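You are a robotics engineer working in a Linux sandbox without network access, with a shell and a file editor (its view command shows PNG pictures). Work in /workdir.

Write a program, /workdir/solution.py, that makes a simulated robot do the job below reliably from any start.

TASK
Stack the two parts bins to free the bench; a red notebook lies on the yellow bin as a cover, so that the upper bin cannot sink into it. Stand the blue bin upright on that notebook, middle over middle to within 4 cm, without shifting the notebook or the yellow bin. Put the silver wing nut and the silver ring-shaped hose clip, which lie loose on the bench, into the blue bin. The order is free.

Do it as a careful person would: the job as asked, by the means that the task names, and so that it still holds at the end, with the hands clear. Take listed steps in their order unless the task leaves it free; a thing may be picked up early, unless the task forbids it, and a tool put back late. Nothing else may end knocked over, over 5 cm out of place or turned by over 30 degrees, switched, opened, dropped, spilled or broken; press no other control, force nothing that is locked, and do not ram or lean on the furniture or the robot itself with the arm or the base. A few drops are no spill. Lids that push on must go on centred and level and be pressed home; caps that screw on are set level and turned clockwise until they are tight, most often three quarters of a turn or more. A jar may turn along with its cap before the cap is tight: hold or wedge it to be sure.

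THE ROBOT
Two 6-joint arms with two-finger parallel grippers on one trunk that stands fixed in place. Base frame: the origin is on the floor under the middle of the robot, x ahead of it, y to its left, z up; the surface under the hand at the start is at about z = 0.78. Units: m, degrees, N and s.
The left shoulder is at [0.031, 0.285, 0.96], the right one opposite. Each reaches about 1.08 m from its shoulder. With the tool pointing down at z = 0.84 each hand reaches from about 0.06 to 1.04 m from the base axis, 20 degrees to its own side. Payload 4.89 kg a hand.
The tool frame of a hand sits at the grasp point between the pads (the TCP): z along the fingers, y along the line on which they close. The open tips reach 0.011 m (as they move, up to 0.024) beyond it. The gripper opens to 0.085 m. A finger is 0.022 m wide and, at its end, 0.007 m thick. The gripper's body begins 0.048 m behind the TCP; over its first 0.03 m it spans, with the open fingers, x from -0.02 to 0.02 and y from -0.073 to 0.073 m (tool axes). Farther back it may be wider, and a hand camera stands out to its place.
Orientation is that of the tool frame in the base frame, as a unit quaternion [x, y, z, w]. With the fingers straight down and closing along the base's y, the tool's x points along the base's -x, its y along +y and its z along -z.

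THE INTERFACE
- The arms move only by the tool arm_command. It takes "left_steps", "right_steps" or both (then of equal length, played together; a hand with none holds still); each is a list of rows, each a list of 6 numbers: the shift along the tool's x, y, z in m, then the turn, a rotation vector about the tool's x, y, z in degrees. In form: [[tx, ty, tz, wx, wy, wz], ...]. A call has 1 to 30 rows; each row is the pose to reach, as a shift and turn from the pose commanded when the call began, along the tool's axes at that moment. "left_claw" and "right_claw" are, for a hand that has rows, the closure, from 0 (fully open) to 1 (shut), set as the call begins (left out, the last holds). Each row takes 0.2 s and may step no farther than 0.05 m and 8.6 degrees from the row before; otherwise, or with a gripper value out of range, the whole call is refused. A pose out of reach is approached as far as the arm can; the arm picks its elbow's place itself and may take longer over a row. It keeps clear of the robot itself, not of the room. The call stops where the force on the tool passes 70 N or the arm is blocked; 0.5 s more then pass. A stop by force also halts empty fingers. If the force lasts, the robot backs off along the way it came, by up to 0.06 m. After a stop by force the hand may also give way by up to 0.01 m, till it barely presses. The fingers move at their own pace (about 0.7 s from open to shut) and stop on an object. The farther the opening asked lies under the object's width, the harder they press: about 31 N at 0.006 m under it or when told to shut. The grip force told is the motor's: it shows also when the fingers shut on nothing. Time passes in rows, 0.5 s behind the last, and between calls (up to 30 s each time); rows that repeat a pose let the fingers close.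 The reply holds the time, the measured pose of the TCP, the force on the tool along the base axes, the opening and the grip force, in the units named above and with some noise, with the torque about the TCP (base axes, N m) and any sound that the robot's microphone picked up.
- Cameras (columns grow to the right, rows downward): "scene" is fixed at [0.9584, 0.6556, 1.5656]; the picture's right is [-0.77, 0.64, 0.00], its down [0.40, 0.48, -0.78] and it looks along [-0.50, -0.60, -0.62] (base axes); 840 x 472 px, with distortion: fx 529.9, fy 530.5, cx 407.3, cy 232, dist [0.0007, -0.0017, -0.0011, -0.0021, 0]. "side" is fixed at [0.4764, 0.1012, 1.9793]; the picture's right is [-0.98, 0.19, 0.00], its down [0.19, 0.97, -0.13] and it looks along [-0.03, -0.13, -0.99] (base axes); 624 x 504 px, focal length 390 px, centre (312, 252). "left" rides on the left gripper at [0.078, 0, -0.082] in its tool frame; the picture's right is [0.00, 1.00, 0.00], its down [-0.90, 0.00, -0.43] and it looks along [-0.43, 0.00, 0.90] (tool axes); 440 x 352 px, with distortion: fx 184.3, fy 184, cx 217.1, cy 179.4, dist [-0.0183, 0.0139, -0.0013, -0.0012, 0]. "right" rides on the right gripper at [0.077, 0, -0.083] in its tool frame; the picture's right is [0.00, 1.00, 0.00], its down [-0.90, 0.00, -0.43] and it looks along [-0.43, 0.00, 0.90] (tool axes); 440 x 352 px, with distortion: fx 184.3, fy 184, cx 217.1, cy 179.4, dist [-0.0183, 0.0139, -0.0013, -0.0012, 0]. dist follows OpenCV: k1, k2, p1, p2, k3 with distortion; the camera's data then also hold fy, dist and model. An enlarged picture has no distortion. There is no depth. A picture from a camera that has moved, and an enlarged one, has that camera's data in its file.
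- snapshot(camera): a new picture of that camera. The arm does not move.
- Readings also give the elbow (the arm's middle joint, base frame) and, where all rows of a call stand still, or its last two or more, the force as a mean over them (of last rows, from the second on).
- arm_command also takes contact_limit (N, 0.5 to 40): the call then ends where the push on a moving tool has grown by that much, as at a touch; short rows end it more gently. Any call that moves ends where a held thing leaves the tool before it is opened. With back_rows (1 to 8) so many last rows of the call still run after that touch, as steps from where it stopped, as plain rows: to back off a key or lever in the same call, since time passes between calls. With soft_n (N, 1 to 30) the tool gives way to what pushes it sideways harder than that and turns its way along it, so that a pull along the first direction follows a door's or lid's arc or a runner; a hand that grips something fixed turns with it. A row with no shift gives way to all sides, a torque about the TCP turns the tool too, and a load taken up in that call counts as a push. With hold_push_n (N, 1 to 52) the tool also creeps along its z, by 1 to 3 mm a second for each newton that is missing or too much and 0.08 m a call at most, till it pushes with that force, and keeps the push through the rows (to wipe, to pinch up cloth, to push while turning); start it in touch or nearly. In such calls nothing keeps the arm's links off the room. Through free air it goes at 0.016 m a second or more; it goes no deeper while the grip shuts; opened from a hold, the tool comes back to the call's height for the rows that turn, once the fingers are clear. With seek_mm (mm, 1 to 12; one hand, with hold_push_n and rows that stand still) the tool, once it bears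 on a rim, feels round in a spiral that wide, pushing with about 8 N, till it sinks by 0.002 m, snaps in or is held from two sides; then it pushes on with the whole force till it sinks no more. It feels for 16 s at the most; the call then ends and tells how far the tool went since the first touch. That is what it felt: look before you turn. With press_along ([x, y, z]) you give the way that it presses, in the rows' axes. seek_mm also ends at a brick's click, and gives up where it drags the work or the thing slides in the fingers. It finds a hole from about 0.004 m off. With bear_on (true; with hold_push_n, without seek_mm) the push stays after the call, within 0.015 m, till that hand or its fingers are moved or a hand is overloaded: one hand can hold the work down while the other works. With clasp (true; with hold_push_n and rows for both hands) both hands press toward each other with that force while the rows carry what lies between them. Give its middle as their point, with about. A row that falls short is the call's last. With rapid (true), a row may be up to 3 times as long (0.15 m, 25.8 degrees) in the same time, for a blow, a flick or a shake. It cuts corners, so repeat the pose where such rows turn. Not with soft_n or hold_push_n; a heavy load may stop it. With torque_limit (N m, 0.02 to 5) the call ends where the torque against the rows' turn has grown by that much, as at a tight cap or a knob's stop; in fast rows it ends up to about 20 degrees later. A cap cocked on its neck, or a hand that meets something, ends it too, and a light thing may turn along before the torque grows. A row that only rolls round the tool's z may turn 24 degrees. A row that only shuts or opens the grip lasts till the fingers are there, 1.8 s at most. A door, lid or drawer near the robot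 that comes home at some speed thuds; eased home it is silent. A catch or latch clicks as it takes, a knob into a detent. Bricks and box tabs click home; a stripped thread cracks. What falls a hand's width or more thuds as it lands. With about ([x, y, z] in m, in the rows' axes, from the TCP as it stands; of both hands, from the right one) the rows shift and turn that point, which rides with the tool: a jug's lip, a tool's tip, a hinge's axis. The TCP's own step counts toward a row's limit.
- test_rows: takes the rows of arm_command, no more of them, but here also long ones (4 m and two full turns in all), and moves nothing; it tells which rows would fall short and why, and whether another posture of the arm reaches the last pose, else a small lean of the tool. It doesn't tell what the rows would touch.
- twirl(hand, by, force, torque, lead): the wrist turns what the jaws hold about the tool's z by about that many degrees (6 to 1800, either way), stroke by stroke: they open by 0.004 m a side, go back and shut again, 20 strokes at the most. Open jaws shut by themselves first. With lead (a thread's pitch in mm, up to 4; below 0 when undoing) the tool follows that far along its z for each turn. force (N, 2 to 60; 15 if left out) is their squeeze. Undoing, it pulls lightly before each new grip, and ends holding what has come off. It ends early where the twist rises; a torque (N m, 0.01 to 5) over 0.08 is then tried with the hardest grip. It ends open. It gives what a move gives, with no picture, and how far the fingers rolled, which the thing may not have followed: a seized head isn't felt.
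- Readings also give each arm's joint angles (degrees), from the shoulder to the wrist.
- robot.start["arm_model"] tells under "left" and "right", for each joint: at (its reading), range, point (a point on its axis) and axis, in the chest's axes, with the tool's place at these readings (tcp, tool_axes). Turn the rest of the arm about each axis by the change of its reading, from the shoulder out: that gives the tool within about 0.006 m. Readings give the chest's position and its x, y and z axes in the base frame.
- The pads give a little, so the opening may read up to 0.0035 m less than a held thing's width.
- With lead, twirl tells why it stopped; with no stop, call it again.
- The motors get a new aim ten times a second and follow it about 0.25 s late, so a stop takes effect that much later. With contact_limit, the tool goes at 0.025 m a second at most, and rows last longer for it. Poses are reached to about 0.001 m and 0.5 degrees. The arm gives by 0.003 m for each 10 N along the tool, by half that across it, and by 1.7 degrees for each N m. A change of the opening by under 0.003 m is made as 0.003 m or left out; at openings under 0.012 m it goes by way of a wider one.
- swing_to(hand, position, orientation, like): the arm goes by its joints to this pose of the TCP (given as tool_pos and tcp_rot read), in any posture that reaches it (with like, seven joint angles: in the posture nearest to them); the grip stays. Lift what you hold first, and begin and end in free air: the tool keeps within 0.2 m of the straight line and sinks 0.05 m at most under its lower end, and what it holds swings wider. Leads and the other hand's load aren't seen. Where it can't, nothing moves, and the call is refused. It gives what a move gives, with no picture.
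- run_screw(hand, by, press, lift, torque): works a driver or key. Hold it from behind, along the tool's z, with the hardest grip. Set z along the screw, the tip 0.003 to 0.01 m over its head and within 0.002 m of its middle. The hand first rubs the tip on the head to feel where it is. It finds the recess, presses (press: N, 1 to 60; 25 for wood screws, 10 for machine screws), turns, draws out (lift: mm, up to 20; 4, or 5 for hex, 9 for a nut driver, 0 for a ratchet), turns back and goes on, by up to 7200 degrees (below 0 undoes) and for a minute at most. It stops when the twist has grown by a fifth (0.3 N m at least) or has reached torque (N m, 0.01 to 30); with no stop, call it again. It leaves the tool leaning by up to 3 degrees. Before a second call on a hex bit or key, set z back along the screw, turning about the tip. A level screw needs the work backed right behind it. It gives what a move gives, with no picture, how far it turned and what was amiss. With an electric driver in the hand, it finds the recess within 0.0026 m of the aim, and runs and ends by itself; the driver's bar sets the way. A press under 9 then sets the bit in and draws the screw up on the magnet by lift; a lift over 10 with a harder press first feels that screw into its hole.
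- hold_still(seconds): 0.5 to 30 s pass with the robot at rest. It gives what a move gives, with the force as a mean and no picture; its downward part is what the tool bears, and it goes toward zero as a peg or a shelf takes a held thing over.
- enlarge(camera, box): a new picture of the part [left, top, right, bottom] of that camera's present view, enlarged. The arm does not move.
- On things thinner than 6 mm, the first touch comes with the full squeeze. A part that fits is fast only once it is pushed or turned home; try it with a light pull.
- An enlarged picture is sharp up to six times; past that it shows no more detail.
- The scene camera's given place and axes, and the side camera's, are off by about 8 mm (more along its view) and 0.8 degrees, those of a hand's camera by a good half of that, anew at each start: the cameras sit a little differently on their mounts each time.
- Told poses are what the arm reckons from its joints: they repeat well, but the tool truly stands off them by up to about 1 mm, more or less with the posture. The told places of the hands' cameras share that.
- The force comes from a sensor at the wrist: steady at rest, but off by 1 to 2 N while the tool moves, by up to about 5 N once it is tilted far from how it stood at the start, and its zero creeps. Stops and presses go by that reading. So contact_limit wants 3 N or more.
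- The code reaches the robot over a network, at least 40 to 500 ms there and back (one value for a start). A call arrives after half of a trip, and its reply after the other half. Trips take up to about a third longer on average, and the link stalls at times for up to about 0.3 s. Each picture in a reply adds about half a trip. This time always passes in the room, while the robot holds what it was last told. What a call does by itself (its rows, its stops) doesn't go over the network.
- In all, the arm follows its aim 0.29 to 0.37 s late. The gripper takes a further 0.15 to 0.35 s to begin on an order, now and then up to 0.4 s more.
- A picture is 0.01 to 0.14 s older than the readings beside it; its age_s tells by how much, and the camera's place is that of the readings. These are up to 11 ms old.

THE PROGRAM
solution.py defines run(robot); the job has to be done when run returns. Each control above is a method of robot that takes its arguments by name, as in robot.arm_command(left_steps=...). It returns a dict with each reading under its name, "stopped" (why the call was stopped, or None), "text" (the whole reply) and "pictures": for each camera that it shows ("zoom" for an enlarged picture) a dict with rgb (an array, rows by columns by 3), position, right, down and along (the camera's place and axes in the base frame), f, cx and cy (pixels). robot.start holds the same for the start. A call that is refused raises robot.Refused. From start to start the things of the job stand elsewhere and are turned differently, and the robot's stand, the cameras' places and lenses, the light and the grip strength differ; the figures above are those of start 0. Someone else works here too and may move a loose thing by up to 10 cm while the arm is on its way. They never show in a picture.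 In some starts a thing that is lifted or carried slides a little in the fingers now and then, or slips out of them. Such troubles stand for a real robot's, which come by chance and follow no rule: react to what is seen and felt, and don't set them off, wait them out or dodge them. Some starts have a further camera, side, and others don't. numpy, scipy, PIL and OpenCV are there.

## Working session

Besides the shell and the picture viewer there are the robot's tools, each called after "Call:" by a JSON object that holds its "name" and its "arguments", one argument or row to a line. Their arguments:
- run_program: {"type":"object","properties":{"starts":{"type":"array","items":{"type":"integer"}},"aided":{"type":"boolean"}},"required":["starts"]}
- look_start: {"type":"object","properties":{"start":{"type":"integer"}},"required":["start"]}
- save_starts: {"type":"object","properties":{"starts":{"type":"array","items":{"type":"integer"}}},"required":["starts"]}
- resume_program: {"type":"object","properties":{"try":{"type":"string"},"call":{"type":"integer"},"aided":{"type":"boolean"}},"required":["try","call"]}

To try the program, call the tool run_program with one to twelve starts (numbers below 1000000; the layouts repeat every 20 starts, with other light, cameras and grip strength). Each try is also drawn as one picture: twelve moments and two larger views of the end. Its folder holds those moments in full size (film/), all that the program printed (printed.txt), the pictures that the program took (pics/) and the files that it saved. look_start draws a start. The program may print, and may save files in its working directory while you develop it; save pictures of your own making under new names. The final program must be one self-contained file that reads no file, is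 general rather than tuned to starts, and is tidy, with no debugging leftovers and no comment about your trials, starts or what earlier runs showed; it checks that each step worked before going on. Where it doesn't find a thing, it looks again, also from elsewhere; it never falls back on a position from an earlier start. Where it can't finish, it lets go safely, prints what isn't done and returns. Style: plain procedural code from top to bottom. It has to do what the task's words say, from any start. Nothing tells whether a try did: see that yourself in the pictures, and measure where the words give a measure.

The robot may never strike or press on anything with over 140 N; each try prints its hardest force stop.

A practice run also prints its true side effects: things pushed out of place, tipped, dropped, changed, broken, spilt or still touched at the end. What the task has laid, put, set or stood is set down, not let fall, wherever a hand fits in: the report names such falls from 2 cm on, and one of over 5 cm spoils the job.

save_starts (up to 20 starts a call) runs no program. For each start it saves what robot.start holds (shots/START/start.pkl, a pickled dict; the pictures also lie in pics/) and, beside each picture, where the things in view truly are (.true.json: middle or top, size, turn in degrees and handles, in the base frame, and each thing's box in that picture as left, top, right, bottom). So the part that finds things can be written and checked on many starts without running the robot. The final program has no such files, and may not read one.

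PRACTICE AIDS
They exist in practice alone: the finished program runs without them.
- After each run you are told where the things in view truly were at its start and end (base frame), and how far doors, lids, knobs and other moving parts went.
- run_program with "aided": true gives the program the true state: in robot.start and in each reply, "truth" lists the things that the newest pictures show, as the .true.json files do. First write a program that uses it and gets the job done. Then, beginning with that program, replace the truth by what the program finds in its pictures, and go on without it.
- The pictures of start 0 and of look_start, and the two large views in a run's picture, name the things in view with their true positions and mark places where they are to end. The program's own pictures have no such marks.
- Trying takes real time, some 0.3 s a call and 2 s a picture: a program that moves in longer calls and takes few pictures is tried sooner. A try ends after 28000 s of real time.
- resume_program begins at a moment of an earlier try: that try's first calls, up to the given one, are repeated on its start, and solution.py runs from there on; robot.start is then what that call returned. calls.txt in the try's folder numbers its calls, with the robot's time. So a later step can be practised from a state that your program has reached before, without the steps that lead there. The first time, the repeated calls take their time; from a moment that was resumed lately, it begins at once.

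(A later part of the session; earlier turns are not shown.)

```bash
cd /workdir; cat dev/shim.py; cat dev/build.sh; wc -l dev/p*.py
```

```text
# ================================================================ development shim
import pickle, time, builtins, traceback
_TXT = open('log.txt', 'w'); _LOG = []; _TRUTH = {}; _DEPTH = [0]; _STACK = []
np.set_printoptions(precision=4, suppress=True, linewidth=250)
def _say(*a): builtins.print('%6.1f' % readings.get('t', 0), ' ' * _DEPTH[0], *a, file=_TXT, flush=True)
def _fmt(v):
    if isinstance(v, dict) and 'lie' in v:
        k = [i for i, l in enumerate(LIES) if l is v['lie']][0]
        t = _TRUTH.get(v['lie']['name']); e = ''
        if t: e = ' err %.1f' % (1000 * apart(t['centre'] + (0.0035 * unit(t['yaw'] + 90) if v['lie']['name'] == 'hose clip' else 0), v['place']))
        return '<%s%d %.2f %s%s>' % (v['lie']['name'][:4], k, v['score'], np.round(v['place'], 3), e)
    if isinstance(v, dict): return '{}'
    if isinstance(v, (list, tuple)): return '(' + ' '.join(_fmt(x) for x in v[:6]) + ')'
    if isinstance(v, (float, np.floating)): return '%.4g' % v
    if isinstance(v, (np.ndarray, str, bool, np.bool_, int)) or v is None: return str(v)
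    return '.'
def _trace(name, pre=False):
    f = globals()[name]
    def g(*a, **k):
        if pre: _say('>', name, *[_fmt(x) for x in a[1:4]])
        _DEPTH[0] += 1; _STACK.append(name)
        try: r = f(*a, **k)
        finally: _DEPTH[0] -= 1; _STACK.pop()
        _say(name, '=', _fmt(r) if name != 'look' else (tool_pose(a[1])[0], readings[a[1] + '_joint angles']))
        return r
    globals()[name] = g
for _n in 'find_notebook survey find_bin_on_notebook take_bin move_bin find_part pick_part carry_part lower_part put_in_bin scan_bench scan_bin'.split(): _trace(_n, True)
for _n in 'spot_bin spot_notebook follow_bin plan_bin_grip plan_grasp look_closer set_fingers look'.split(): _trace(_n)
_fit_parts = fit_parts
def fit_parts(pic, point, reach, lies):
    r = _fit_parts(pic, point, reach, lies)
    if _STACK[-1:] == ['look_closer']: _say('fits', _fmt(r))
    return r
_best_fit = best_fit
def best_fit(pic, field, faces, guesses):
    r = _best_fit(pic, field, faces, guesses)
    if r is not None:
        t = _TRUTH.get('notebook' if len(faces) == 1 else 'bin of washers')
        _say('outline score %.2f' % fit_outline(pic, field, faces, r)[1], 'err' if t else '', np.round(1000 * (r[:2] - t['centre'][:2]), 1) if t else '')
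    return r
_move = move
def move(robot, hand, point, *a, **k):
    r = _move(robot, hand, point, *a, **k)
    if not r: _say('MOVE SHORT', hand, np.round(point, 4), tool_pose(hand)[0], (readings['stopped'] or 'no stop')[:90], 'w', grip_width(hand), 'F', readings[hand + '_force'], readings[hand + '_torque'])
    return r
_prepare = prepare
def prepare(hand, raw):
    for t in readings.get('truth', []):
        o = _TRUTH.get(t['name'])
        if t['name'] in ('wing nut', 'hose clip', 'bin of washers', 'notebook') and o and (np.linalg.norm(np.subtract(o['centre'], t['centre'])) > 0.004 or abs(o['tilt'] - t['tilt']) > 3): _say('TRUTH', t['name'], t['centre'], t['yaw'], t['tilt'])
        _TRUTH[t['name']] = t
    _LOG.append(dict(tag='/'.join(_STACK), cam=raw, hand=hand, pos=readings[hand + '_tool_pos'], rot=readings[hand + '_tcp_rot'], w=grip_width(hand), truth=dict(_TRUTH), t=readings['t']))
    return _prepare(hand, raw)
_run = run
def run(robot):
    try: _run(robot)
    except Exception: _say(traceback.format_exc()); raise
    finally:
        _say('END', {h: np.round(m['change'] * 1000, 1) for h, m in mounts.items()}, 'cpu', time.process_time()); pickle.dump(_LOG, open('log.pkl', 'wb'))
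#!/bin/bash
cd /workdir/dev
cat p0_head.py p1_motion.py p2_vision.py p3_parts.py p4_job.py > final.py
if [ "$1" = final ]; then cp final.py ../solution.py; else cat final.py shim.py $1 > ../solution.py; fi
python3 -m py_compile ../solution.py && rm -rf ../__pycache__ && wc -l final.py
  154 dev/p0_head.py
   82 dev/p1_motion.py
  219 dev/p2_vision.py
  142 dev/p3_parts.py
  361 dev/p4_job.py
  958 total
```

```bash
cd /workdir; cat dev/p0_head.py dev/p1_motion.py
```

```text
"""Stand the blue bin on the notebook that covers the yellow bin, then put the wing nut and the hose clip into it.

Lengths are in m, angles in degrees, positions in the base frame.  The place of a thing is (x, y, z of its foot, yaw).
A hand's attitude is (yaw, pitch): at (0, 0) the fingers point down and the camera is on the robot's side; a negative
pitch leans the wrist toward the camera's side.  Everything is found with the two hand cameras.
"""
import cv2
import numpy as np
from scipy import ndimage
from scipy.optimize import least_squares
from scipy.spatial.transform import Rotation

UP = np.array([0.0, 0.0, 1.0])
FINGERS_DOWN = Rotation.from_quat([0, 1, 0, 0])
SIDE = {"left": 1, "right": -1}
OTHER = {"left": "right", "right": "left"}
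ARM_BASE = {hand: np.array([0.06, 0.42 * side, 0.96]) for hand, side in SIDE.items()}
PARKED = {hand: np.array([0.45, 0.45 * side, 1.2]) for hand, side in SIDE.items()}
CAMERA_PLACE = np.array([0.077, 0.0, -0.082])
OPEN = 0.085
WRIST_RANGE = 165

BENCH = 0.78
BIN_HALF = np.array([0.075, 0.1175])
BIN_HEIGHT = 0.125
BIN_FRONT = 0.065
BIN_FLOOR = 0.004
BOOK_HALF = np.array([0.075, 0.105])
BOOK_TOP = BENCH + BIN_HEIGHT + 0.013
STACK_TOP = BOOK_TOP + BIN_HEIGHT
TRAVEL_HEIGHT = STACK_TOP + 0.055
WALL_OPENING = 0.05
SPOTS = {"wing nut": 0.035, "hose clip": -0.015}
ATTEMPTS = 7

readings = {}
mounts = {}


# ---------------------------------------------------------------- geometry

def unit(angle):
    return np.array([np.cos(np.radians(angle)), np.sin(np.radians(angle)), 0.0])


def heading(vector):
    return np.degrees(np.arctan2(vector[1], vector[0]))


def wrap(angle, about=0.0, period=360.0):
    return about + (angle - about + period / 2) % period - period / 2


def at_height(point, z):
    return np.array([point[0], point[1], z])


def apart(a, b):
    return float(np.hypot(a[0] - b[0], a[1] - b[1]))


def placed(points, place):
    """Points of a thing's own frame in the base frame."""
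    return points @ np.array([unit(place[3]), unit(place[3] + 90), UP]) + place[:3]


def local(points, place):
    """Points of the base frame in a thing's own frame."""
    return (points - place[:3]) @ np.array([unit(place[3]), unit(place[3] + 90), UP]).T


def disc(radius, z, count=16):
    return np.array([radius * unit(angle) + z * UP for angle in np.arange(count) * 360 / count])


def block(xs, ys, zs):
    return np.array([[x, y, z] for x in xs for y in ys for z in zs])


def gap_to(points, box):
    """Each point's distance from a box that stands on the bench, given as (place, half sizes, top); negative inside."""
    place, half, top = box
    beyond = np.c_[np.abs(local(points, place)[:, :2]) - half, points[:, 2] - top]
    return np.linalg.norm(np.maximum(beyond, 0), axis=1) + np.minimum(beyond.max(1), 0)


# ---------------------------------------------------------------- the arm and the hand

def attitude(yaw, pitch=0.0, roll=0.0):
    return Rotation.from_euler("ZYX", [yaw, pitch, roll], degrees=True) * FINGERS_DOWN


def tool_pose(hand):
    return np.array(readings[hand + "_tool_pos"], float), Rotation.from_quat(readings[hand + "_tcp_rot"])


def grip_width(hand):
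    return readings[hand + "_grip_width"]


def neutral_yaw(hand, point):
    """The yaw in the middle of the wrist's range when the hand is at the point."""
    aside = np.degrees(np.arcsin(0.127 / apart(point, ARM_BASE[hand])))
    return heading(point - ARM_BASE[hand]) + SIDE[hand] * aside


def wrist_twist(hand, point, yaw):
    return abs(wrap(yaw - neutral_yaw(hand, point)))


def wrist_joints(hand, point, turn):
    """The three corners of the wrist, from the hand to the end of the forearm."""
    along = turn.apply(UP)
    first = point - 0.242 * along
    across = unit(neutral_yaw(hand, first) + 90)
    ahead = np.cross(along, across)
    second = first - 0.1 * ahead / np.linalg.norm(ahead)
    return np.array([first, second, second + 0.127 * SIDE[hand] * across])


def in_reach(hand, point, turn):
    return np.linalg.norm(wrist_joints(hand, point, turn)[2] - ARM_BASE[hand]) < 0.797


def finger_reach(opening):
    """How far the finger tips stand beyond the TCP."""
    return 0.024 - 8.7 * (opening / 2 - 0.004) ** 2


def hand_blocks(opening):
    """The gripper as convex blocks in the tool frame: pads, finger links with knuckles, and palm."""
    tip, half = finger_reach(opening), opening / 2
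    knuckle = 0.064 + 0.13 * opening
    outlines = [(0.011, [(half, tip), (half + 0.008, tip), (half + 0.015, tip - 0.015), (half + 0.015, tip - 0.038),
                         (half, tip - 0.038)]),
                (0.018, [(half + 0.004, tip - 0.035), (half + 0.033, tip - 0.035), (knuckle, -0.055), (knuckle, -0.09),
                         (0.008, -0.07), (0.008, -0.052)]),
                (0.036, [(0.0, -0.066), (0.03, -0.066), (0.04, -0.085), (0.0, -0.085)])]
    return [np.array([[x, side * y, z] for x in (-depth, depth) for y, z in outline])
            for depth, outline in outlines for side in (1, -1)]


def hand_surface(opening):
    """Points on the gripper, its camera and the wrist's barrel, in the tool frame."""
    camera = block(np.linspace(-0.06, 0.103, 7), (-0.022, 0.022), (-0.07, -0.122))
    return np.vstack(hand_blocks(opening) + [camera] + [disc(0.042, z) for z in (-0.075, -0.13, -0.18, -0.24)])


def clearance(hand, point, turn, surface, boxes):
    """The least gap between the hand or wrist and any of the boxes."""
    points, joints = turn.apply(surface) + point, wrist_joints(hand, point, turn)
    return min(min(gap_to(points, box).min(), gap_to(joints, box).min() - 0.06) for box in boxes)


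# ---------------------------------------------------------------- moving

def command(robot, hand, rows, opening=None, **limits):
    order = {hand + "_steps": [[float(value) for value in row] for row in rows]}
    if opening is not None:
        order[hand + "_claw"] = float(np.clip(1 - opening / OPEN, 0, 1))
    readings.update(robot.arm_command(**order, **limits))
    return readings["stopped"]


def set_fingers(robot, hand, opening):
    command(robot, hand, np.zeros((2, 6)), opening)
    return grip_width(hand)


def move(robot, hand, point, angles=None, opening=None, step=0.045, pivot=(0, 0, 0), **limits):
    """Move the tool to the point and attitude, easing in and out; tells whether it got there.

    The pivot, a point of the tool frame, goes in a straight line.
    """
    position, turn = tool_pose(hand)
    first = (turn * FINGERS_DOWN).as_euler("ZYX", degrees=True)
    first[0] = wrap(first[0], neutral_yaw(hand, position))
    last = first if angles is None else np.array([wrap(angles[0], neutral_yaw(hand, point)), angles[1], 0])
    start, end = position + turn.apply(pivot), point + attitude(*last).apply(pivot)
    swing = np.abs(last - first).sum()
    least = max((np.linalg.norm(end - start) + np.radians(swing) * np.linalg.norm(pivot)) / step, swing / 7.5, 0.1)
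    legs = int(np.ceil(least / 20))
    count = int(np.ceil(1.25 * least / legs))
    speeds = np.minimum(np.minimum(np.arange(1, count + 1), np.arange(count, 0, -1)), max(1, count / 5))
    for leg in range(legs):
        position, turn = tool_pose(hand)
        rows = []
        for share in (leg + np.cumsum(speeds) / speeds.sum()) / legs:
            aim_turn = attitude(*(first + share * (last - first)))
            aim = start + share * (end - start) - aim_turn.apply(pivot)
            rows.append(np.r_[turn.inv().apply(aim - position), (turn.inv() * aim_turn).as_rotvec(degrees=True)])
        if command(robot, hand, rows, opening, **limits):
            return False
        allowed = 0.004 + 0.03 * np.linalg.norm(aim - position)
        position, turn = tool_pose(hand)
        if np.linalg.norm(aim - position) > allowed or np.degrees((turn.inv() * aim_turn).magnitude()) > 3:
            return False
    return True


def rise(robot, hand, z=TRAVEL_HEIGHT, **options):
    position = tool_pose(hand)[0]
    return position[2] > z - 0.005 or move(robot, hand, at_height(position, z), **options)


def back_off(robot, hand, distance, **options):
    position, turn = tool_pose(hand)
    return move(robot, hand, position - distance * turn.apply(UP), **options)


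def park(robot, hand):
    if np.linalg.norm(tool_pose(hand)[0] - PARKED[hand]) > 0.01:
        rise(robot, hand)
        move(robot, hand, PARKED[hand], (0, 0), OPEN)


def travel(robot, hand, point, angles, opening):
    """Take an empty hand to the point over the top of everything, with the other hand out of the way."""
    park(robot, OTHER[hand])
    rise(robot, hand)
    return (move(robot, hand, at_height(point, max(point[2], TRAVEL_HEIGHT)), angles, opening)
            and (point[2] >= TRAVEL_HEIGHT or move(robot, hand, point, angles)))


def let_go(robot, hand, by):
    """Open the fingers by so much and draw the hand straight up."""
    set_fingers(robot, hand, grip_width(hand) + by)
    rise(robot, hand, step=0.025)


def put_down(robot, hand, by):
    """Lower what the hand holds till it rests on something, and leave it there."""
    move(robot, hand, at_height(tool_pose(hand)[0], BENCH + 0.015), contact_limit=5)
    let_go(robot, hand, by)
```

```bash
cd /workdir; cat dev/p2_vision.py dev/p3_parts.py
```

```text
# ---------------------------------------------------------------- pictures

def project(pic, points):
    seen = (np.asarray(points) - pic["position"]) @ pic["axes"].T
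    return seen[..., :2] / np.maximum(seen[..., 2:], 0.005) * pic["focal"] + pic["centre"]


def on_plane(pic, pixels, z):
    flat = (np.asarray(pixels, float) - pic["centre"]) / pic["focal"]
    rays = flat @ pic["axes"][:2] + pic["axes"][2]
    return pic["position"] + rays * (z - pic["position"][2]) / np.minimum(rays[..., 2:], -1e-3)


def sample(field, pixels):
    return ndimage.map_coordinates(field, [pixels[..., 1], pixels[..., 0]], order=1, cval=0.0)


def paint(canvas, pixels, value=1):
    hull = cv2.convexHull(np.clip(np.round(pixels * 16), -1e6, 1e6).astype(np.int32))
    cv2.fillConvexPoly(canvas, hull, value, cv2.LINE_8, 4)


def remounted(pic, change):
    """The same picture with its camera shifted (m) and turned (rad) along its own axes."""
    return dict(pic, position=pic["position"] + change[:3] @ pic["axes"],
                axes=Rotation.from_rotvec(change[3:]).as_matrix() @ pic["axes"])


def hide(pic, blocks):
    """Mark what these convex blocks cover in the picture as not seen."""
    hidden = np.zeros(pic["clear"].shape, np.uint8)
    for points in blocks:
        paint(hidden, project(pic, points))
    pic["clear"] *= 1 - cv2.dilate(hidden, np.ones((9, 9), np.uint8))
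    return pic


def prepare(hand, raw):
    """A hand camera's picture without distortion, with the corrected camera pose and a mask of what the hand leaves clear."""
    image = np.asarray(raw["rgb"], np.float32)
    focal = np.array([raw["f"], raw.get("fy", raw["f"])], float)
    centre = np.array([raw["cx"], raw["cy"]], float) - 0.5
    if "dist" in raw:
        matrix = np.array([[focal[0], 0, centre[0]], [0, focal[1], centre[1]], [0, 0, 1]])
        maps = cv2.initUndistortRectifyMap(matrix, np.array(raw["dist"], float), None, matrix, image.shape[1::-1],
                                           cv2.CV_32FC1)
        image = cv2.remap(image, *maps, cv2.INTER_CUBIC, borderMode=cv2.BORDER_REPLICATE).clip(0, 255)
    pic = {"image": image, "focal": focal, "centre": centre, "clear": np.ones(image.shape[:2], np.float32),
           "position": np.array(raw["position"], float), "axes": np.array([raw["right"], raw["down"], raw["along"]], float)}
    mount = mounts.setdefault(hand, {"change": np.zeros(6), "views": []})
    position, turn = tool_pose(hand)
    if "dist" in raw and grip_width(hand) > OPEN - 0.001:
        mount["views"].append(dict(pic, position=turn.inv().apply(pic["position"] - position),
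                                   axes=turn.inv().apply(pic["axes"])))
        mount["change"] = calibrate(mount["views"][-8:])
    return hide(remounted(pic, mount["change"]), [turn.apply(points) + position for points in hand_blocks(grip_width(hand))])


def nearest_fall(field, pixels, normals, reach):
    """Along each normal, the place where the field falls most steeply, and the size of that fall."""
    steps = np.arange(-reach - 1.5, reach + 1.6, 0.5)
    profile = sample(field, pixels[:, None] + steps[None, :, None] * normals[:, None])
    fall = profile[:, :-4] - profile[:, 4:]
    rows, best = np.arange(len(fall)), fall[:, 1:-1].argmax(1) + 1
    before, peak, after = fall[rows, best - 1], fall[rows, best], fall[rows, best + 1]
    offset = steps[best + 2] + np.clip(0.25 * (after - before) / np.maximum(2 * peak - before - after, 1e-6), -0.5, 0.5)
    return pixels + offset[:, None] * normals, peak


def edge_points(start, end, count):
    return start + np.linspace(0.06, 0.94, count)[:, None] * (np.asarray(end) - start)


def calibrate(views):
    """How a hand camera truly sits on its mount, from where it sees the edges of the open finger pads."""
    view = dict(views[0], position=np.mean([v["position"] for v in views], 0), axes=np.mean([v["axes"] for v in views], 0))
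    dark = -np.log(np.mean([v["image"].mean(2) / v["image"].mean() for v in views], 0) + 0.2)
    points, normals = [], []
    for side in (1, -1):
        y, tip = side * OPEN / 2, finger_reach(OPEN)
        for end in ([0.011, y, tip], [-0.011, y, tip - 0.034]):
            line = edge_points(np.array([-0.011, y, tip]), end, 20)
            along = project(view, line[-1]) - project(view, line[0])
            normal = np.array([along[1], -along[0]]) / np.linalg.norm(along)
            points.append(line)
            normals.append(np.tile(-side * np.sign(normal[0]) * normal, (len(line), 1)))
    points, normals = np.vstack(points), np.vstack(normals)
    shifts = np.mgrid[-12:13, -12:13, -12:13].reshape(3, -1).T * 0.0012
    pixels = project(view, points[::3] - (shifts @ view["axes"])[:, None])
    falls = sample(dark, pixels - 1.5 * normals[::3]) - sample(dark, pixels + 1.5 * normals[::3])
    change = np.r_[shifts[np.sqrt(falls.clip(0, 1)).mean(1).argmax()], 0, 0, 0]
    spread = np.array([0.005] * 3 + [0.005] * 3)
    for reach in (3, 2, 2):
        found, fall = nearest_fall(dark, project(remounted(view, change), points), normals, reach)
        weight = np.clip(fall / 0.2, 0, 1)
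        change = least_squares(lambda c: np.r_[weight * ((project(remounted(view, c), points) - found) * normals).sum(1),
                                               1.5 * c / spread], change, loss="soft_l1", x_scale=spread).x
    return change


# ---------------------------------------------------------------- finding the notebook and the blue bin

def blueness(image):
    red, _, blue = cv2.split(image)
    return (blue - red) / (blue + red + 10)


def redness(image):
    red, green, blue = cv2.split(image)
    return (red - green - np.abs(green - blue)) / (red + green + 10)


def bin_faces():
    (x, y), top, post = BIN_HALF, BIN_HEIGHT, BIN_HALF[0] - 0.01
    walls = [(-x, -y, -x, y, top), (x, -y, x, y, top), (-x, y, x, y, top),
             (-x, -y, x, -y, BIN_FRONT), (-x, -y, -post, -y, top), (post, -y, x, -y, top)]
    return [np.array([[ax, ay, 0], [bx, by, 0], [bx, by, z], [ax, ay, z]]) for ax, ay, bx, by, z in walls] + [flat_face(BIN_HALF)]


def flat_face(half):
    return np.array([[-1, -1, 0], [1, -1, 0], [1, 1, 0], [-1, 1, 0]]) * np.r_[half, 0]


def outline(pic, faces, place):
    """The model's points that lie on its visible silhouette, their outward normals, and the silhouette itself."""
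    covered = np.zeros(pic["clear"].shape, np.float32)
    points, normals = [], []
    for face in faces:
        corners = project(pic, placed(face, place))
        paint(covered, corners)
        for k in range(len(face)):
            line = edge_points(face[k - 1], face[k], int(np.linalg.norm(face[k] - face[k - 1]) / 0.005) + 1)
            along = corners[k] - corners[k - 1]
            normal = np.array([along[1], -along[0]]) / (np.linalg.norm(along) + 1e-9)
            points += [line, line]
            normals += [np.tile(normal, (len(line), 1)), np.tile(-normal, (len(line), 1))]
    points, normals = np.vstack(points), np.vstack(normals)
    pixels = project(pic, placed(points, place))
    keep = (sample(covered, pixels + 1.5 * normals) < 0.3) & (sample(covered, pixels - 2 * normals) > 0.7)
    for step in (-4, 4):
        keep &= sample(pic["clear"], pixels + step * normals) > 0.99
    return points[keep], normals[keep], covered * pic["clear"]


def fit_outline(pic, field, faces, place):
    """Shift and turn a model on its level till its silhouette meets the edges of a colour field.

    Gives the place and a score: the share of the silhouette's edge that is met, less the share of its area that lacks
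    the colour.  Blur moves a colour's edge inward, so that inset (pixels) is fitted along.
    """
    inset = 0.0
    for reach in (12, 8, 5, 3, 2):
        points, normals, covered = outline(pic, faces, place)
        if len(points) < 25:
            return place, 0.0
        expected = project(pic, placed(points, place)) - inset * normals
        found, fall = nearest_fall(field.clip(-0.1, 0.4), expected, normals, reach)
        weight = np.clip(fall / 0.08, 0, 1)

        def stepped(step):
            return place + [step[0] / 1000, step[1] / 1000, 0, step[2]]

        def misses(step):
            return ((project(pic, placed(points, stepped(step))) - found) * normals).sum(1) - step[3]

        step = least_squares(lambda s: np.r_[weight * misses(s), 0.05 * s[:3]], np.zeros(4), loss="cauchy",
                             f_scale=reach / 3, bounds=([-np.inf] * 3 + [-1], [np.inf] * 3 + [3])).x
        met = np.mean((np.abs(misses(step)) < 2) & (weight > 0.4))
        place, inset = stepped(step), step[3]
    return place, met - (covered * (field < 0.08)).sum() / covered.sum()


def rectangle_guesses(pic, field, half, z):
    """Where a level rectangle of the field's colour may lie at height z, as (x, y, yaw)."""
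    cell = 0.008
    xs, ys = np.mgrid[0.15:1.1:cell, -0.95:0.95:cell]
    pixels = project(pic, np.dstack([xs, ys, np.full(xs.shape, z)]))
    votes = np.float32(sample(pic["clear"], pixels) * np.clip((sample(field, pixels) - 0.12) / 0.06, -1, 1))
    offsets = np.dstack([*np.mgrid[-22:23, -22:23] * cell, np.zeros((45, 45))])
    yaws, scores = np.arange(0, 180, 6), []
    for yaw in yaws:
        beyond = (np.abs(local(offsets, np.array([0, 0, 0, yaw]))[..., :2]) - half).max(2)
        inside, around = beyond < 0, (beyond > 0) & (beyond < 0.03)
        scores.append(cv2.filter2D(votes, -1, np.float32(inside / inside.sum() - 0.5 * around / around.sum())))
    best, turn = np.max(scores, 0), np.argmax(scores, 0)
    peaks = zip(*np.nonzero((best == ndimage.maximum_filter(best, 7)) & (best > 0.3)))
    return [(xs[peak], ys[peak], yaws[turn[peak]]) for peak in sorted(peaks, key=lambda peak: -best[peak])[:4]]


def best_fit(pic, field, faces, guesses):
    """The place that fits best, starting from each guess; between equal fits the earlier guess wins."""
    best, least = None, 0.55
    for guess in guesses:
        place, score = fit_outline(pic, field, faces, np.array(guess, float))
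        if score > least:
            best, least = place, score + 0.03
    return best


def spot_notebook(pic):
    field = redness(pic["image"])
    guesses = [(x, y, BOOK_TOP, yaw) for x, y, yaw in rectangle_guesses(pic, field, BOOK_HALF, BOOK_TOP)]
    return best_fit(pic, field, [flat_face(BOOK_HALF)], guesses)


def spot_bin(pic, level=BENCH, hints=()):
    """The blue bin standing at that level; its open front is on the side of its own -y."""
    field = blueness(pic["image"])
    guesses = [(x, y, level, yaw + turn) for x, y, yaw in rectangle_guesses(pic, field, BIN_HALF, level + 0.1)
               for turn in (0, 180)]
    return best_fit(pic, field, bin_faces(), [*hints, *guesses])


def follow_bin(pic, place, slides=(0,)):
    """The blue bin, if it stands close to that place or has slid from it by about so much along its length."""
    guesses = [np.r_[placed([0, slide, 0], place), place[3]] for slide in slides]
    return best_fit(pic, blueness(pic["image"]), bin_faces(), guesses)


# ---------------------------------------------------------------- finding the wing nut and the hose clip

def nut_pieces():
    """The wing nut as convex pieces with a shade each; its wings spread along x."""
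    wing = np.vstack([disc(0.0032, 0, 12)[:, [0, 2, 1]] + [0.0155, 0, 0.0158], [[0.0058, 0, 0.0088], [0.006, 0, 0.003]]])
    wing = np.vstack([wing + [0, 0.001, 0], wing - [0, 0.001, 0]])
    hub = [(np.vstack([disc(0.0063, 0), disc(0.0058, 0.0088)]), 60), (disc(0.0058, 0.0088), 160), (disc(0.0063, 0), 160)]
    return hub + [(disc(0.0036, 0.0091), 30), (disc(0.0036, -0.0003), 30), (wing, 110), (wing * [-1, 1, 1], 110)]


def band_pieces():
    """The hose clip's band as convex pieces with a shade each."""
    rims = np.stack([disc(0.0205, z, 32) for z in (0.001, 0.0105)], 1)
    return [(np.vstack([rims[k - 1], rims[k]]), 90) for k in range(32)]


def tipped(pieces, angle):
    """The pieces turned about x, lying on the level z = 0."""
    turn = Rotation.from_euler("x", angle, degrees=True)
    pieces = [(turn.apply(points - 0.005 * UP), shade) for points, shade in pieces]
    lowest = min(points[:, 2].min() for points, _ in pieces)
    return [(points - lowest * UP, shade) for points, shade in pieces]


# The ways a part can lie.  For a grip whose closing line is GRIP_ANGLES off the part's x, "costs" tell how poor it is
# and "openings" how wide the fingers come down; "width" is the least width that they close to.
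GRIP_ANGLES = (0, 10, 30, 50, 60, 90)
UPRIGHT_NUT = {"name": "wing nut", "pieces": nut_pieces(), "yaws": range(0, 180, 20), "size": 0.024, "width": 0.012,
               "costs": (4, 6, 10, 6, 2.5, 0), "openings": (0.058, 0.058, 0.056, 0.048, 0.04, 0.034)}
FALLEN_NUT = {"name": "wing nut", "pieces": tipped(nut_pieces(), 114), "yaws": range(0, 360, 20), "size": 0.024,
              "width": 0.012, "costs": (8, 9, 10, 6, 3, 0), "openings": (0.058, 0.058, 0.058, 0.055, 0.05, 0.044)}
FLAT_CLIP = {"name": "hose clip", "pieces": band_pieces(), "yaws": (0,), "size": 0.028, "width": 0.04,
             "costs": (0, 0.2, 0.8, 3, 6, 3), "openings": (0.066, 0.066, 0.066, 0.072, 0.076, 0.074)}
LIES = (UPRIGHT_NUT, FALLEN_NUT, FLAT_CLIP)
LIKELY, SURE = 0.40, 0.48


def edge_field(image, faint):
    """Edges as vectors at twice their angle, so that both polarities count alike; those above `faint` are about 1 long."""
    light = cv2.GaussianBlur(np.log(image + 20), (0, 0), 0.7)
    dx, dy = (cv2.Sobel(light, -1, *order, scale=1 / 8) for order in ((1, 0), (0, 1)))
    xx, yy, xy = (part if part.ndim == 2 else part.mean(2) for part in (dx * dx, dy * dy, dx * dy))
    return cv2.GaussianBlur(cv2.merge([xx - yy, 2 * xy]) / (xx + yy + faint ** 2)[..., None], (0, 0), 0.7)


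def close_up(pic, point, scale, half):
    """The edges that a camera in the picture's place would see if aimed at the point, at `scale` pixels to the metre."""
    distance = np.linalg.norm(point - pic["position"])
    along = (point - pic["position"]) / distance
    right = np.cross(pic["axes"][1], along)
    right /= np.linalg.norm(right)
    size = int(half * scale)
    view = {"position": pic["position"], "axes": np.array([right, np.cross(along, right), along]),
            "focal": scale * distance, "centre": np.array([size, size]), "scale": scale}
    flat = np.dstack(np.meshgrid(*[np.arange(-size, size + 1) / view["focal"]] * 2))
    pixels = np.float32(project(pic, pic["position"] + flat @ view["axes"][:2] + along))
    blur = 0.4 * np.sqrt(max((pic["focal"][0] / view["focal"]) ** 2 - 1, 0.01))
    image = cv2.remap(cv2.GaussianBlur(pic["image"], (0, 0), blur), pixels, None, cv2.INTER_CUBIC,
                      borderMode=cv2.BORDER_REPLICATE).clip(0, 255)
    view["edges"] = edge_field(image, 0.03) * cv2.remap(pic["clear"], pixels, None, cv2.INTER_LINEAR)[..., None]
    view["energy"] = (view["edges"] ** 2).sum(2)
    return view


def draw(view, pieces, place, size):
    """The model as the view would show it, in a square of that half size round the view's middle."""
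    canvas = np.full((6 * size + 3, 6 * size + 3), 255, np.uint8)
    points = placed(np.vstack([points for points, _ in pieces]), place)
    ends = np.cumsum([len(points) for points, _ in pieces])[:-1]
    pixels = np.split((project(view, points) - view["centre"] + size) * 3 + 1, ends)
    depths = [part.mean() for part in np.split(points @ view["axes"][2], ends)]
    for k in np.argsort(depths)[::-1]:
        paint(canvas, pixels[k], pieces[k][1])
    return np.float32(cv2.resize(canvas, (2 * size + 1,) * 2, interpolation=cv2.INTER_AREA))


def match(view, lie, point, yaw):
    """Where in the view a part with that yaw fits best, scored by the correlation of its edges with the view's."""
    size = int(lie["size"] * view["scale"])
    drawn = draw(view, lie["pieces"], np.r_[point, yaw], size)
    edges = edge_field(drawn, 0.04)
    margin = (2 * int(0.003 * view["scale"]) + 1,) * 2
    near = cv2.dilate(np.float32(drawn < 250), cv2.getStructuringElement(cv2.MORPH_ELLIPSE, margin))
    own = (edges ** 2).sum()
    energy = cv2.matchTemplate(view["energy"], near, cv2.TM_CCORR).clip(0)
    scores = cv2.matchTemplate(view["edges"], edges, cv2.TM_CCORR) / np.sqrt(own * (energy + 0.1 * own))
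    _, score, _, corner = cv2.minMaxLoc(scores)
    return {"lie": lie, "place": np.r_[on_plane(view, np.add(corner, size), point[2]), yaw], "score": score}


def best_of(parts):
    return max(parts, key=lambda part: part["score"], default=None)


def screw_yaw(view, centre):
    """The direction of the hose clip's screw: its housing is the spot outside the band that has the most edges."""
    housing = block(np.linspace(-0.007, 0.007, 8), (-0.0225, -0.024, -0.0255), (0.011,))
    return max(range(0, 360, 5),
               key=lambda yaw: sample(view["energy"], project(view, placed(housing, np.r_[centre, yaw]))).sum())


def fit_parts(pic, point, reach, lies):
    """The parts of these lies that may be within reach of the point: a rough search, then a fine fit of what is promising."""
    parts = []
    for lie in lies:
        view = close_up(pic, point, 1000, lie["size"] + reach)
        part = best_of(match(view, lie, point, yaw) for yaw in lie["yaws"])
        if part["score"] < 0.4:
            continue
        centre = part["place"][:3]
        view = close_up(pic, centre, 2200, lie["size"] + 0.003)
        if lie is FLAT_CLIP:
            part = match(view, lie, centre, 0)
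            part["place"][3] = screw_yaw(view, part["place"][:3])
        else:
            for step in (8, 4, 2):
                part = best_of(match(view, lie, centre, part["place"][3] + turn) for turn in (-step, 0, step))
        parts.append(part)
    return parts


def busy_spots(pic, level):
    """The points of that level where the picture has edges of many directions close together."""
    edges = edge_field(pic["image"], 0.05) * pic["clear"][..., None]
    middle = on_plane(pic, np.array(pic["clear"].shape[::-1]) / 2, level)
    scale = pic["focal"][0] / np.linalg.norm(middle - pic["position"])
    busy = (cv2.GaussianBlur(np.linalg.norm(edges, axis=2), (0, 0), 0.005 * scale)
            - np.linalg.norm(cv2.GaussianBlur(edges, (0, 0), 0.005 * scale), axis=2))
    peaks = zip(*np.nonzero((busy == ndimage.maximum_filter(busy, 2 * int(0.012 * scale) + 1)) & (busy > 0.06)))
    return [at_height(on_plane(pic, peak[::-1], level + 0.008), level)
            for peak in sorted(peaks, key=lambda peak: -busy[peak])[:16]]


def distinct(parts):
    """The parts from the best down, without those that lie on a better one."""
    kept = []
    for part in sorted(parts, key=lambda part: -part["score"]):
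        if all(apart(part["place"], other["place"]) > 0.025 for other in kept):
            kept.append(part)
    return kept
```

```bash
cd /workdir; cat dev/p4_job.py
```

```text
# ---------------------------------------------------------------- looking

def snapshot(robot, hand):
    readings.update(robot.snapshot(camera=hand))
    return prepare(hand, readings["pictures"][hand])


def zoom(robot, hand, point, half):
    """An enlarged picture that reaches about so far to either side of the point."""
    camera = remounted(mounts[hand]["views"][-1], mounts[hand]["change"])
    position, turn = tool_pose(hand)
    point = turn.inv().apply(point - position)
    size = np.array(camera["clear"].shape[::-1])
    span = size * np.clip(half * camera["focal"][0] / np.linalg.norm(point - camera["position"]) / size[0], 1 / 12, 0.45)
    middle = np.clip(project(camera, point), span, size - span)
    readings.update(robot.enlarge(camera=hand, box=[int(edge) for edge in np.r_[middle - span, middle + span]]))
    return prepare(hand, readings["pictures"]["zoom"])


def look(robot, hand, target, height, yaw=0):
    """A picture of the target with the hand at that height, leaning as far as the arm's reach asks for."""
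    for pitch in range(0, -50, -5):
        turn = attitude(yaw, pitch)
        sight, mount = turn.apply([-0.16, 0, 1]), turn.apply(CAMERA_PLACE)
        point = target - mount + sight * (height + mount[2] - target[2]) / sight[2]
        if in_reach(hand, point, turn):
            break
    travel(robot, hand, point, (yaw, pitch), OPEN)
    return snapshot(robot, hand)


def survey(robot, spot):
    """Look over the bench from one viewpoint after another till `spot` finds its thing."""
    for hand, x, y, height, yaw in (("right", 0.62, -0.25, 1.28, 0), ("right", 0.62, -0.45, 1.22, 25),
                                    ("left", 0.62, 0.1, 1.25, -25), ("right", 0.6, -0.15, 1.2, -25),
                                    ("left", 0.62, 0.4, 1.28, 0)):
        place = spot(look(robot, hand, np.array([x, y, BENCH + 0.1]), height, yaw))
        if place is not None:
            return place
    return None


def find_notebook(robot):
    rough = survey(robot, spot_notebook)
    if rough is None:
        return None
    for hand in SIDE:
        place = spot_notebook(look(robot, hand, rough[:3], 1.16))
        if place is not None:
            return place
    return rough


def find_bin_on_notebook(robot, book, expected):
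    for hand in SIDE:
        place = spot_bin(look(robot, hand, at_height(book, STACK_TOP), 1.2), BOOK_TOP, [expected])
        if place is not None:
            return place
    return None


# ---------------------------------------------------------------- stacking the bins

def yellow_box(book):
    return at_place(book, BENCH), BIN_HALF + 0.006, BOOK_TOP + 0.004


def at_place(place, z):
    return np.array([place[0], place[1], z, place[3]])


def plan_bin_grip(place, book):
    """The hand that takes the bin by a side wall, its grip point and yaw in the bin's frame, and the bin's goal."""
    plans = []
    surface = hand_surface(WALL_OPENING)
    for hand in SIDE:
        for wall in (1, -1):
            grip = np.array([wall * (BIN_HALF[0] - 0.0015), -0.015, BIN_HEIGHT - 0.033])
            for yaw in (90, -90):
                for turn in wrap(book[3] - place[3], 0, 180) + np.array([-180, 0, 180]):
                    goal = np.r_[book[:3], place[3] + turn]
                    first, last = placed(grip, place), placed(grip, goal)
                    first_yaw = wrap(place[3] + yaw, neutral_yaw(hand, first))
                    ends = ((first, first_yaw), (last, first_yaw + turn))
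                    if not all(abs(angle - neutral_yaw(hand, point)) < WRIST_RANGE
                               and in_reach(hand, at_height(point, TRAVEL_HEIGHT), attitude(angle)) for point, angle in ends):
                        continue
                    gap = clearance(hand, first, attitude(first_yaw), surface, [yellow_box(book)])
                    facing = wall * unit(place[3]) @ [1, -0.5 * SIDE[hand], 0]
                    cost = abs(turn) / 60 + facing + abs(first_yaw) / 180 + apart(first, ARM_BASE[hand]) * 4
                    if gap > 0.005:
                        plans.append((cost + max(0, 0.03 - gap) * 100, hand, grip, yaw, goal))
    return min(plans, key=lambda plan: plan[0])[1:] if plans else None


def take_bin(robot, hand, place, grip, yaw):
    """Close the fingers on the bin's wall, after checking from above and from close by where it stands."""
    pic = look(robot, hand, at_height(place, place[2] + BIN_HEIGHT), max(1.17, place[2] + 0.3), place[3] + yaw)
    seen = spot_bin(pic, place[2], [place])
    if seen is None or apart(seen, place) > 0.03 or abs(wrap(seen[3] - place[3])) > 10:
        return False
    if not travel(robot, hand, placed(grip, seen) + 0.085 * UP, (seen[3] + yaw, 0), WALL_OPENING):
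        return False
    place = follow_bin(snapshot(robot, hand), seen, sorted(np.arange(-0.09, 0.1, 0.015), key=abs))
    if place is None or apart(seen, place) > 0.015:
        return False
    angles = (place[3] + yaw, 0)
    return (move(robot, hand, placed(grip, place) + 0.07 * UP, angles)
            and move(robot, hand, placed(grip, place), angles, contact_limit=5)
            and 0.0015 < set_fingers(robot, hand, 0) < 0.012)


def move_bin(robot, place, book):
    """Carry the blue bin from its place onto the notebook; gives where it should stand now."""
    plan = plan_bin_grip(place, book)
    if plan is None:
        return None
    hand, grip, yaw, goal = plan
    if not take_bin(robot, hand, place, grip, yaw):
        let_go(robot, hand, max(0, WALL_OPENING - grip_width(hand)))
        return place
    origin, turn = tool_pose(hand)
    middle = turn.inv().apply(at_height(place, origin[2]) - origin)
    end, angles = placed(grip, goal), (goal[3] + yaw, 0)
    height = end[2] + 0.06
    carried = (rise(robot, hand, height, step=0.025)
               and move(robot, hand, at_height(end, height), angles, step=0.03, pivot=middle))
    if not carried and grip_width(hand) > 0.0015:
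        move(robot, hand, at_height(origin, height), (place[3] + yaw, 0), step=0.03, pivot=middle)
    if carried:
        move(robot, hand, end + 0.045 * UP, angles)
    if grip_width(hand) > 0.0015:
        put_down(robot, hand, 0.035)
    rise(robot, hand)
    return goal if carried or apart(tool_pose(hand)[0], end) < 0.08 else place


def stack_bins(robot, book):
    """Stand the blue bin on the notebook; gives its place there once it has been seen to be right."""
    expected = None
    for _ in range(ATTEMPTS):
        place = None
        if expected is not None and expected[2] > BENCH:
            place = find_bin_on_notebook(robot, book, expected)
        if place is not None and apart(place, book) < 0.02:
            return place
        if place is None:
            place = survey(robot, spot_bin)
        if place is None:
            return None
        expected = move_bin(robot, place, book)
    return None


# ---------------------------------------------------------------- putting the parts in

def stack_boxes(book, stack):
    return [yellow_box(book), (stack, BIN_HALF + 0.003, STACK_TOP)]


def lies_of(name):
    return [lie for lie in LIES if lie["name"] == name]


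def look_closer(robot, hand, name, point, reach):
    """The named part as an enlarged picture shows it within reach of the point, if it does."""
    part = best_of(fit_parts(zoom(robot, hand, point, reach + 0.045), point, reach, lies_of(name)))
    return part if part and part["score"] > LIKELY else None


def scan_bench(robot, hand, middle, stack):
    """All that looks like a part on the bench round that point."""
    look(robot, hand, middle, 1.14)
    corners = placed(block((-0.068, 0.068), (-0.11, 0.11), (BENCH - BOOK_TOP, BIN_HEIGHT)), stack)
    parts = []
    for offset in block((-0.095, 0.095), (-0.125, 0.125), (0,)):
        pic = hide(zoom(robot, hand, middle + offset, 0.165), [corners])
        parts += [part for point in busy_spots(pic, BENCH) for part in fit_parts(pic, point, 0.026, LIES)]
    return distinct(parts)


def scan_bin(robot, hand, stack):
    """All that looks like a part on the floor of the blue bin."""
    floor = placed([0, 0, BIN_FLOOR], stack)
    look(robot, hand, floor, 1.14)
    parts = []
    for along in (-0.055, 0.055):
        pic = zoom(robot, hand, floor + along * unit(stack[3] + 90), 0.105)
        parts += [part for point in busy_spots(pic, floor[2]) for part in fit_parts(pic, point, 0.026, LIES)]
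    return distinct(part for part in parts if np.all(np.abs(local(part["place"][:3], stack)[:2]) < BIN_HALF))


def find_part(robot, name, stack, known):
    """Search the bench all round the stack, and the bin; other parts that turn up on the way are noted in `known`."""
    found = []
    for hand, offset in (("left", (0, 0.32)), ("left", None), ("right", (0, -0.32)), ("left", (-0.1, 0)),
                         ("left", (0, 0.68)), ("left", (0.22, 0.2)), ("right", (0.22, -0.1))):
        if offset is None:
            suspects = scan_bin(robot, hand, stack)
        else:
            suspects = scan_bench(robot, hand, at_height(stack[:2] + offset, BENCH), stack)
        for part in reversed(suspects):
            if part["score"] > SURE and offset is not None:
                known[part["lie"]["name"]] = part
        for suspect in [part for part in suspects if part["lie"]["name"] == name and part["score"] > 0.33][:3]:
            part = look_closer(robot, hand, name, suspect["place"][:3], 0.012)
            if part and part["score"] > SURE:
                return part
            found += [part] if part else []
    return best_of(found)


def grasp_point(part, angles):
    """Where the TCP goes for the closed pads to cover the part's middle, with their tips just clear of the bench."""
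    along = attitude(*angles).apply(UP)
    tips = part["place"][:3] + at_height(0.01 * along, 0.0015 + 0.011 * np.hypot(along[0], along[1]))
    return tips - finger_reach(part["lie"]["width"]) * along


def plan_grasp(hand, part, boxes):
    """The attitude and opening that give the best grip on the part while the hand stays clear of the boxes."""
    lie, place, plans = part["lie"], part["place"], []
    for angle in range(0, 360, 10):
        yaw = wrap(place[3] + angle + 90)
        if wrist_twist(hand, place[:3], yaw) > WRIST_RANGE - 15:
            continue
        poorness, opening = (np.interp(abs(wrap(angle, 0, 180)), GRIP_ANGLES, lie[key]) for key in ("costs", "openings"))
        surface = hand_surface(opening)
        for pitch in range(-35, 36, 5):
            turn, point = attitude(yaw, pitch), grasp_point(part, (yaw, pitch))
            along = turn.apply(UP)
            above = point - 0.13 * along
            gap = min(clearance(hand, end, turn, surface, boxes) for end in (point, above))
            if gap > 0.002 and in_reach(hand, at_height(above, TRAVEL_HEIGHT), turn):
                awkward = abs(pitch) / 15 + abs(yaw) / 120 + max(0, -along[0]) * 6
                tight = max(0, 0.02 - gap) * 300 + max(0, 0.007 - gap) * 3000
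                plans.append((poorness + awkward + tight, (yaw, pitch), opening))
    return min(plans)[1:] if plans else None


def pick_part(robot, hand, part, boxes):
    """Take the part from the bench, checking twice on the way down where it lies."""
    plan = plan_grasp(hand, part, boxes)
    if plan is None:
        return False
    angles, opening = plan
    along = attitude(*angles).apply(UP)
    if not travel(robot, hand, grasp_point(part, angles) - 0.13 * along, angles, opening):
        return False
    for back in (0.05, 0.025):
        seen = look_closer(robot, hand, part["lie"]["name"], part["place"][:3], 0.015)
        if seen is None or apart(seen["place"], part["place"]) > 0.012:
            break
        part = seen
        if not move(robot, hand, grasp_point(part, angles) - back * along, angles):
            break
    else:
        point = grasp_point(part, angles)
        move(robot, hand, point, angles, contact_limit=5)
        if np.linalg.norm(tool_pose(hand)[0] - point) < 0.004 and set_fingers(robot, hand, 0) > 0.006:
            return True
        set_fingers(robot, hand, opening)
    back_off(robot, hand, 0.08)
    return False


def carry_part(robot, hand, stack, spot):
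    """Bring the held part over the spot in the bin; it stays low over the bench till it is beside the stack."""
    yaw = wrap(stack[3] + 90, neutral_yaw(hand, spot))
    outward = unit(wrap(stack[3], 90 * SIDE[hand], 180))
    beside = spot + 0.2 * outward
    if not back_off(robot, hand, 0.06, step=0.03):
        return False
    position, turn = tool_pose(hand)
    aside = (position - spot) @ outward
    if aside > BIN_HALF[0] + 0.01:
        upright = (heading(turn.apply([0, 1, 0])) - 90, 0)
        turned = (np.clip(yaw, neutral_yaw(hand, beside) - WRIST_RANGE, neutral_yaw(hand, beside) + WRIST_RANGE), 0)
        raised = (move(robot, hand, position + max(0, 0.2 - aside) * outward, upright, step=0.03)
                  and move(robot, hand, at_height(beside, position[2]), upright, step=0.03)
                  and move(robot, hand, at_height(beside, TRAVEL_HEIGHT - 0.01), turned))
    else:
        raised = back_off(robot, hand, 0.07) and rise(robot, hand)
    return raised and move(robot, hand, at_height(spot, TRAVEL_HEIGHT - 0.01), (yaw, 0), step=0.03)


def lower_part(robot, hand, stack, spot):
    """Lower the held part between the bin's walls till it meets the floor."""
    across, angles = unit(stack[3]), (stack[3] + 90, 0)
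    seen = follow_bin(snapshot(robot, hand), stack)
    if seen is not None:
        spot = spot + np.clip((placed(local(spot, stack), seen) - spot) @ across, -0.01, 0.01) * across
    for shift in (0, 0.004, -0.004):
        point = spot + shift * across
        if not move(robot, hand, at_height(point, STACK_TOP - 0.025), angles, step=0.03):
            return False
        move(robot, hand, point + 0.012 * UP, angles, contact_limit=4)
        if grip_width(hand) < 0.004:
            return False
        if tool_pose(hand)[0][2] < spot[2] + 0.048:
            return True
    return False


def put_in_bin(robot, name, book, stack, known):
    """Put the named part into the blue bin; tells whether it has been seen lying there."""
    spot = placed([0, SPOTS[name], BIN_FLOOR], stack)
    for _ in range(ATTEMPTS):
        part = known.get(name) or find_part(robot, name, stack, known)
        known.pop(name, None)
        if part is None or part["place"][2] > BENCH:
            return part is not None
        hand = "left" if part["place"][1] > stack[1] - 0.03 else "right"
        others = [(other["place"], np.full(2, 0.022), BENCH + 0.02) for other in known.values()]
        if not pick_part(robot, hand, part, stack_boxes(book, stack) + others):
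            continue
        if carry_part(robot, hand, stack, spot) and lower_part(robot, hand, stack, spot):
            let_go(robot, hand, 0.009)
            look(robot, hand, spot, 1.14)
            if look_closer(robot, hand, name, spot, 0.03):
                return True
        elif grip_width(hand) > 0.004:
            rise(robot, hand)
            move(robot, hand, at_height(stack[:2] + [0, 0.22 * SIDE[hand]], TRAVEL_HEIGHT))
            put_down(robot, hand, 0.02)
    return False


# ---------------------------------------------------------------- the job

def do_job(robot, undone):
    for hand in SIDE:
        prepare(hand, robot.start["pictures"][hand])
    book = find_notebook(robot)
    stack = None if book is None else stack_bins(robot, book)
    if stack is None:
        return
    del undone["blue bin"]
    known = {}
    for name in SPOTS:
        if put_in_bin(robot, name, book, stack, known):
            del undone[name]


def run(robot):
    readings.update(robot.start)
    mounts.clear()
    undone = {"blue bin": "standing on the middle of the notebook", **{name: "lying in the blue bin" for name in SPOTS}}
    try:
        do_job(robot, undone)
    except robot.Refused as refusal:
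        print("The robot refused a call:", refusal)
        for hand in SIDE:
            if readings[hand + "_finger_force"] > 10 and grip_width(hand) > 0.0015:
                put_down(robot, hand, 0.02)
    for hand in SIDE:
        park(robot, hand)
    for thing, state in undone.items():
        print(f"Not done: the {thing} has not been seen {state}.")
    if not undone:
        print("Done: the blue bin stands on the notebook, with the wing nut and the hose clip in it.")
```

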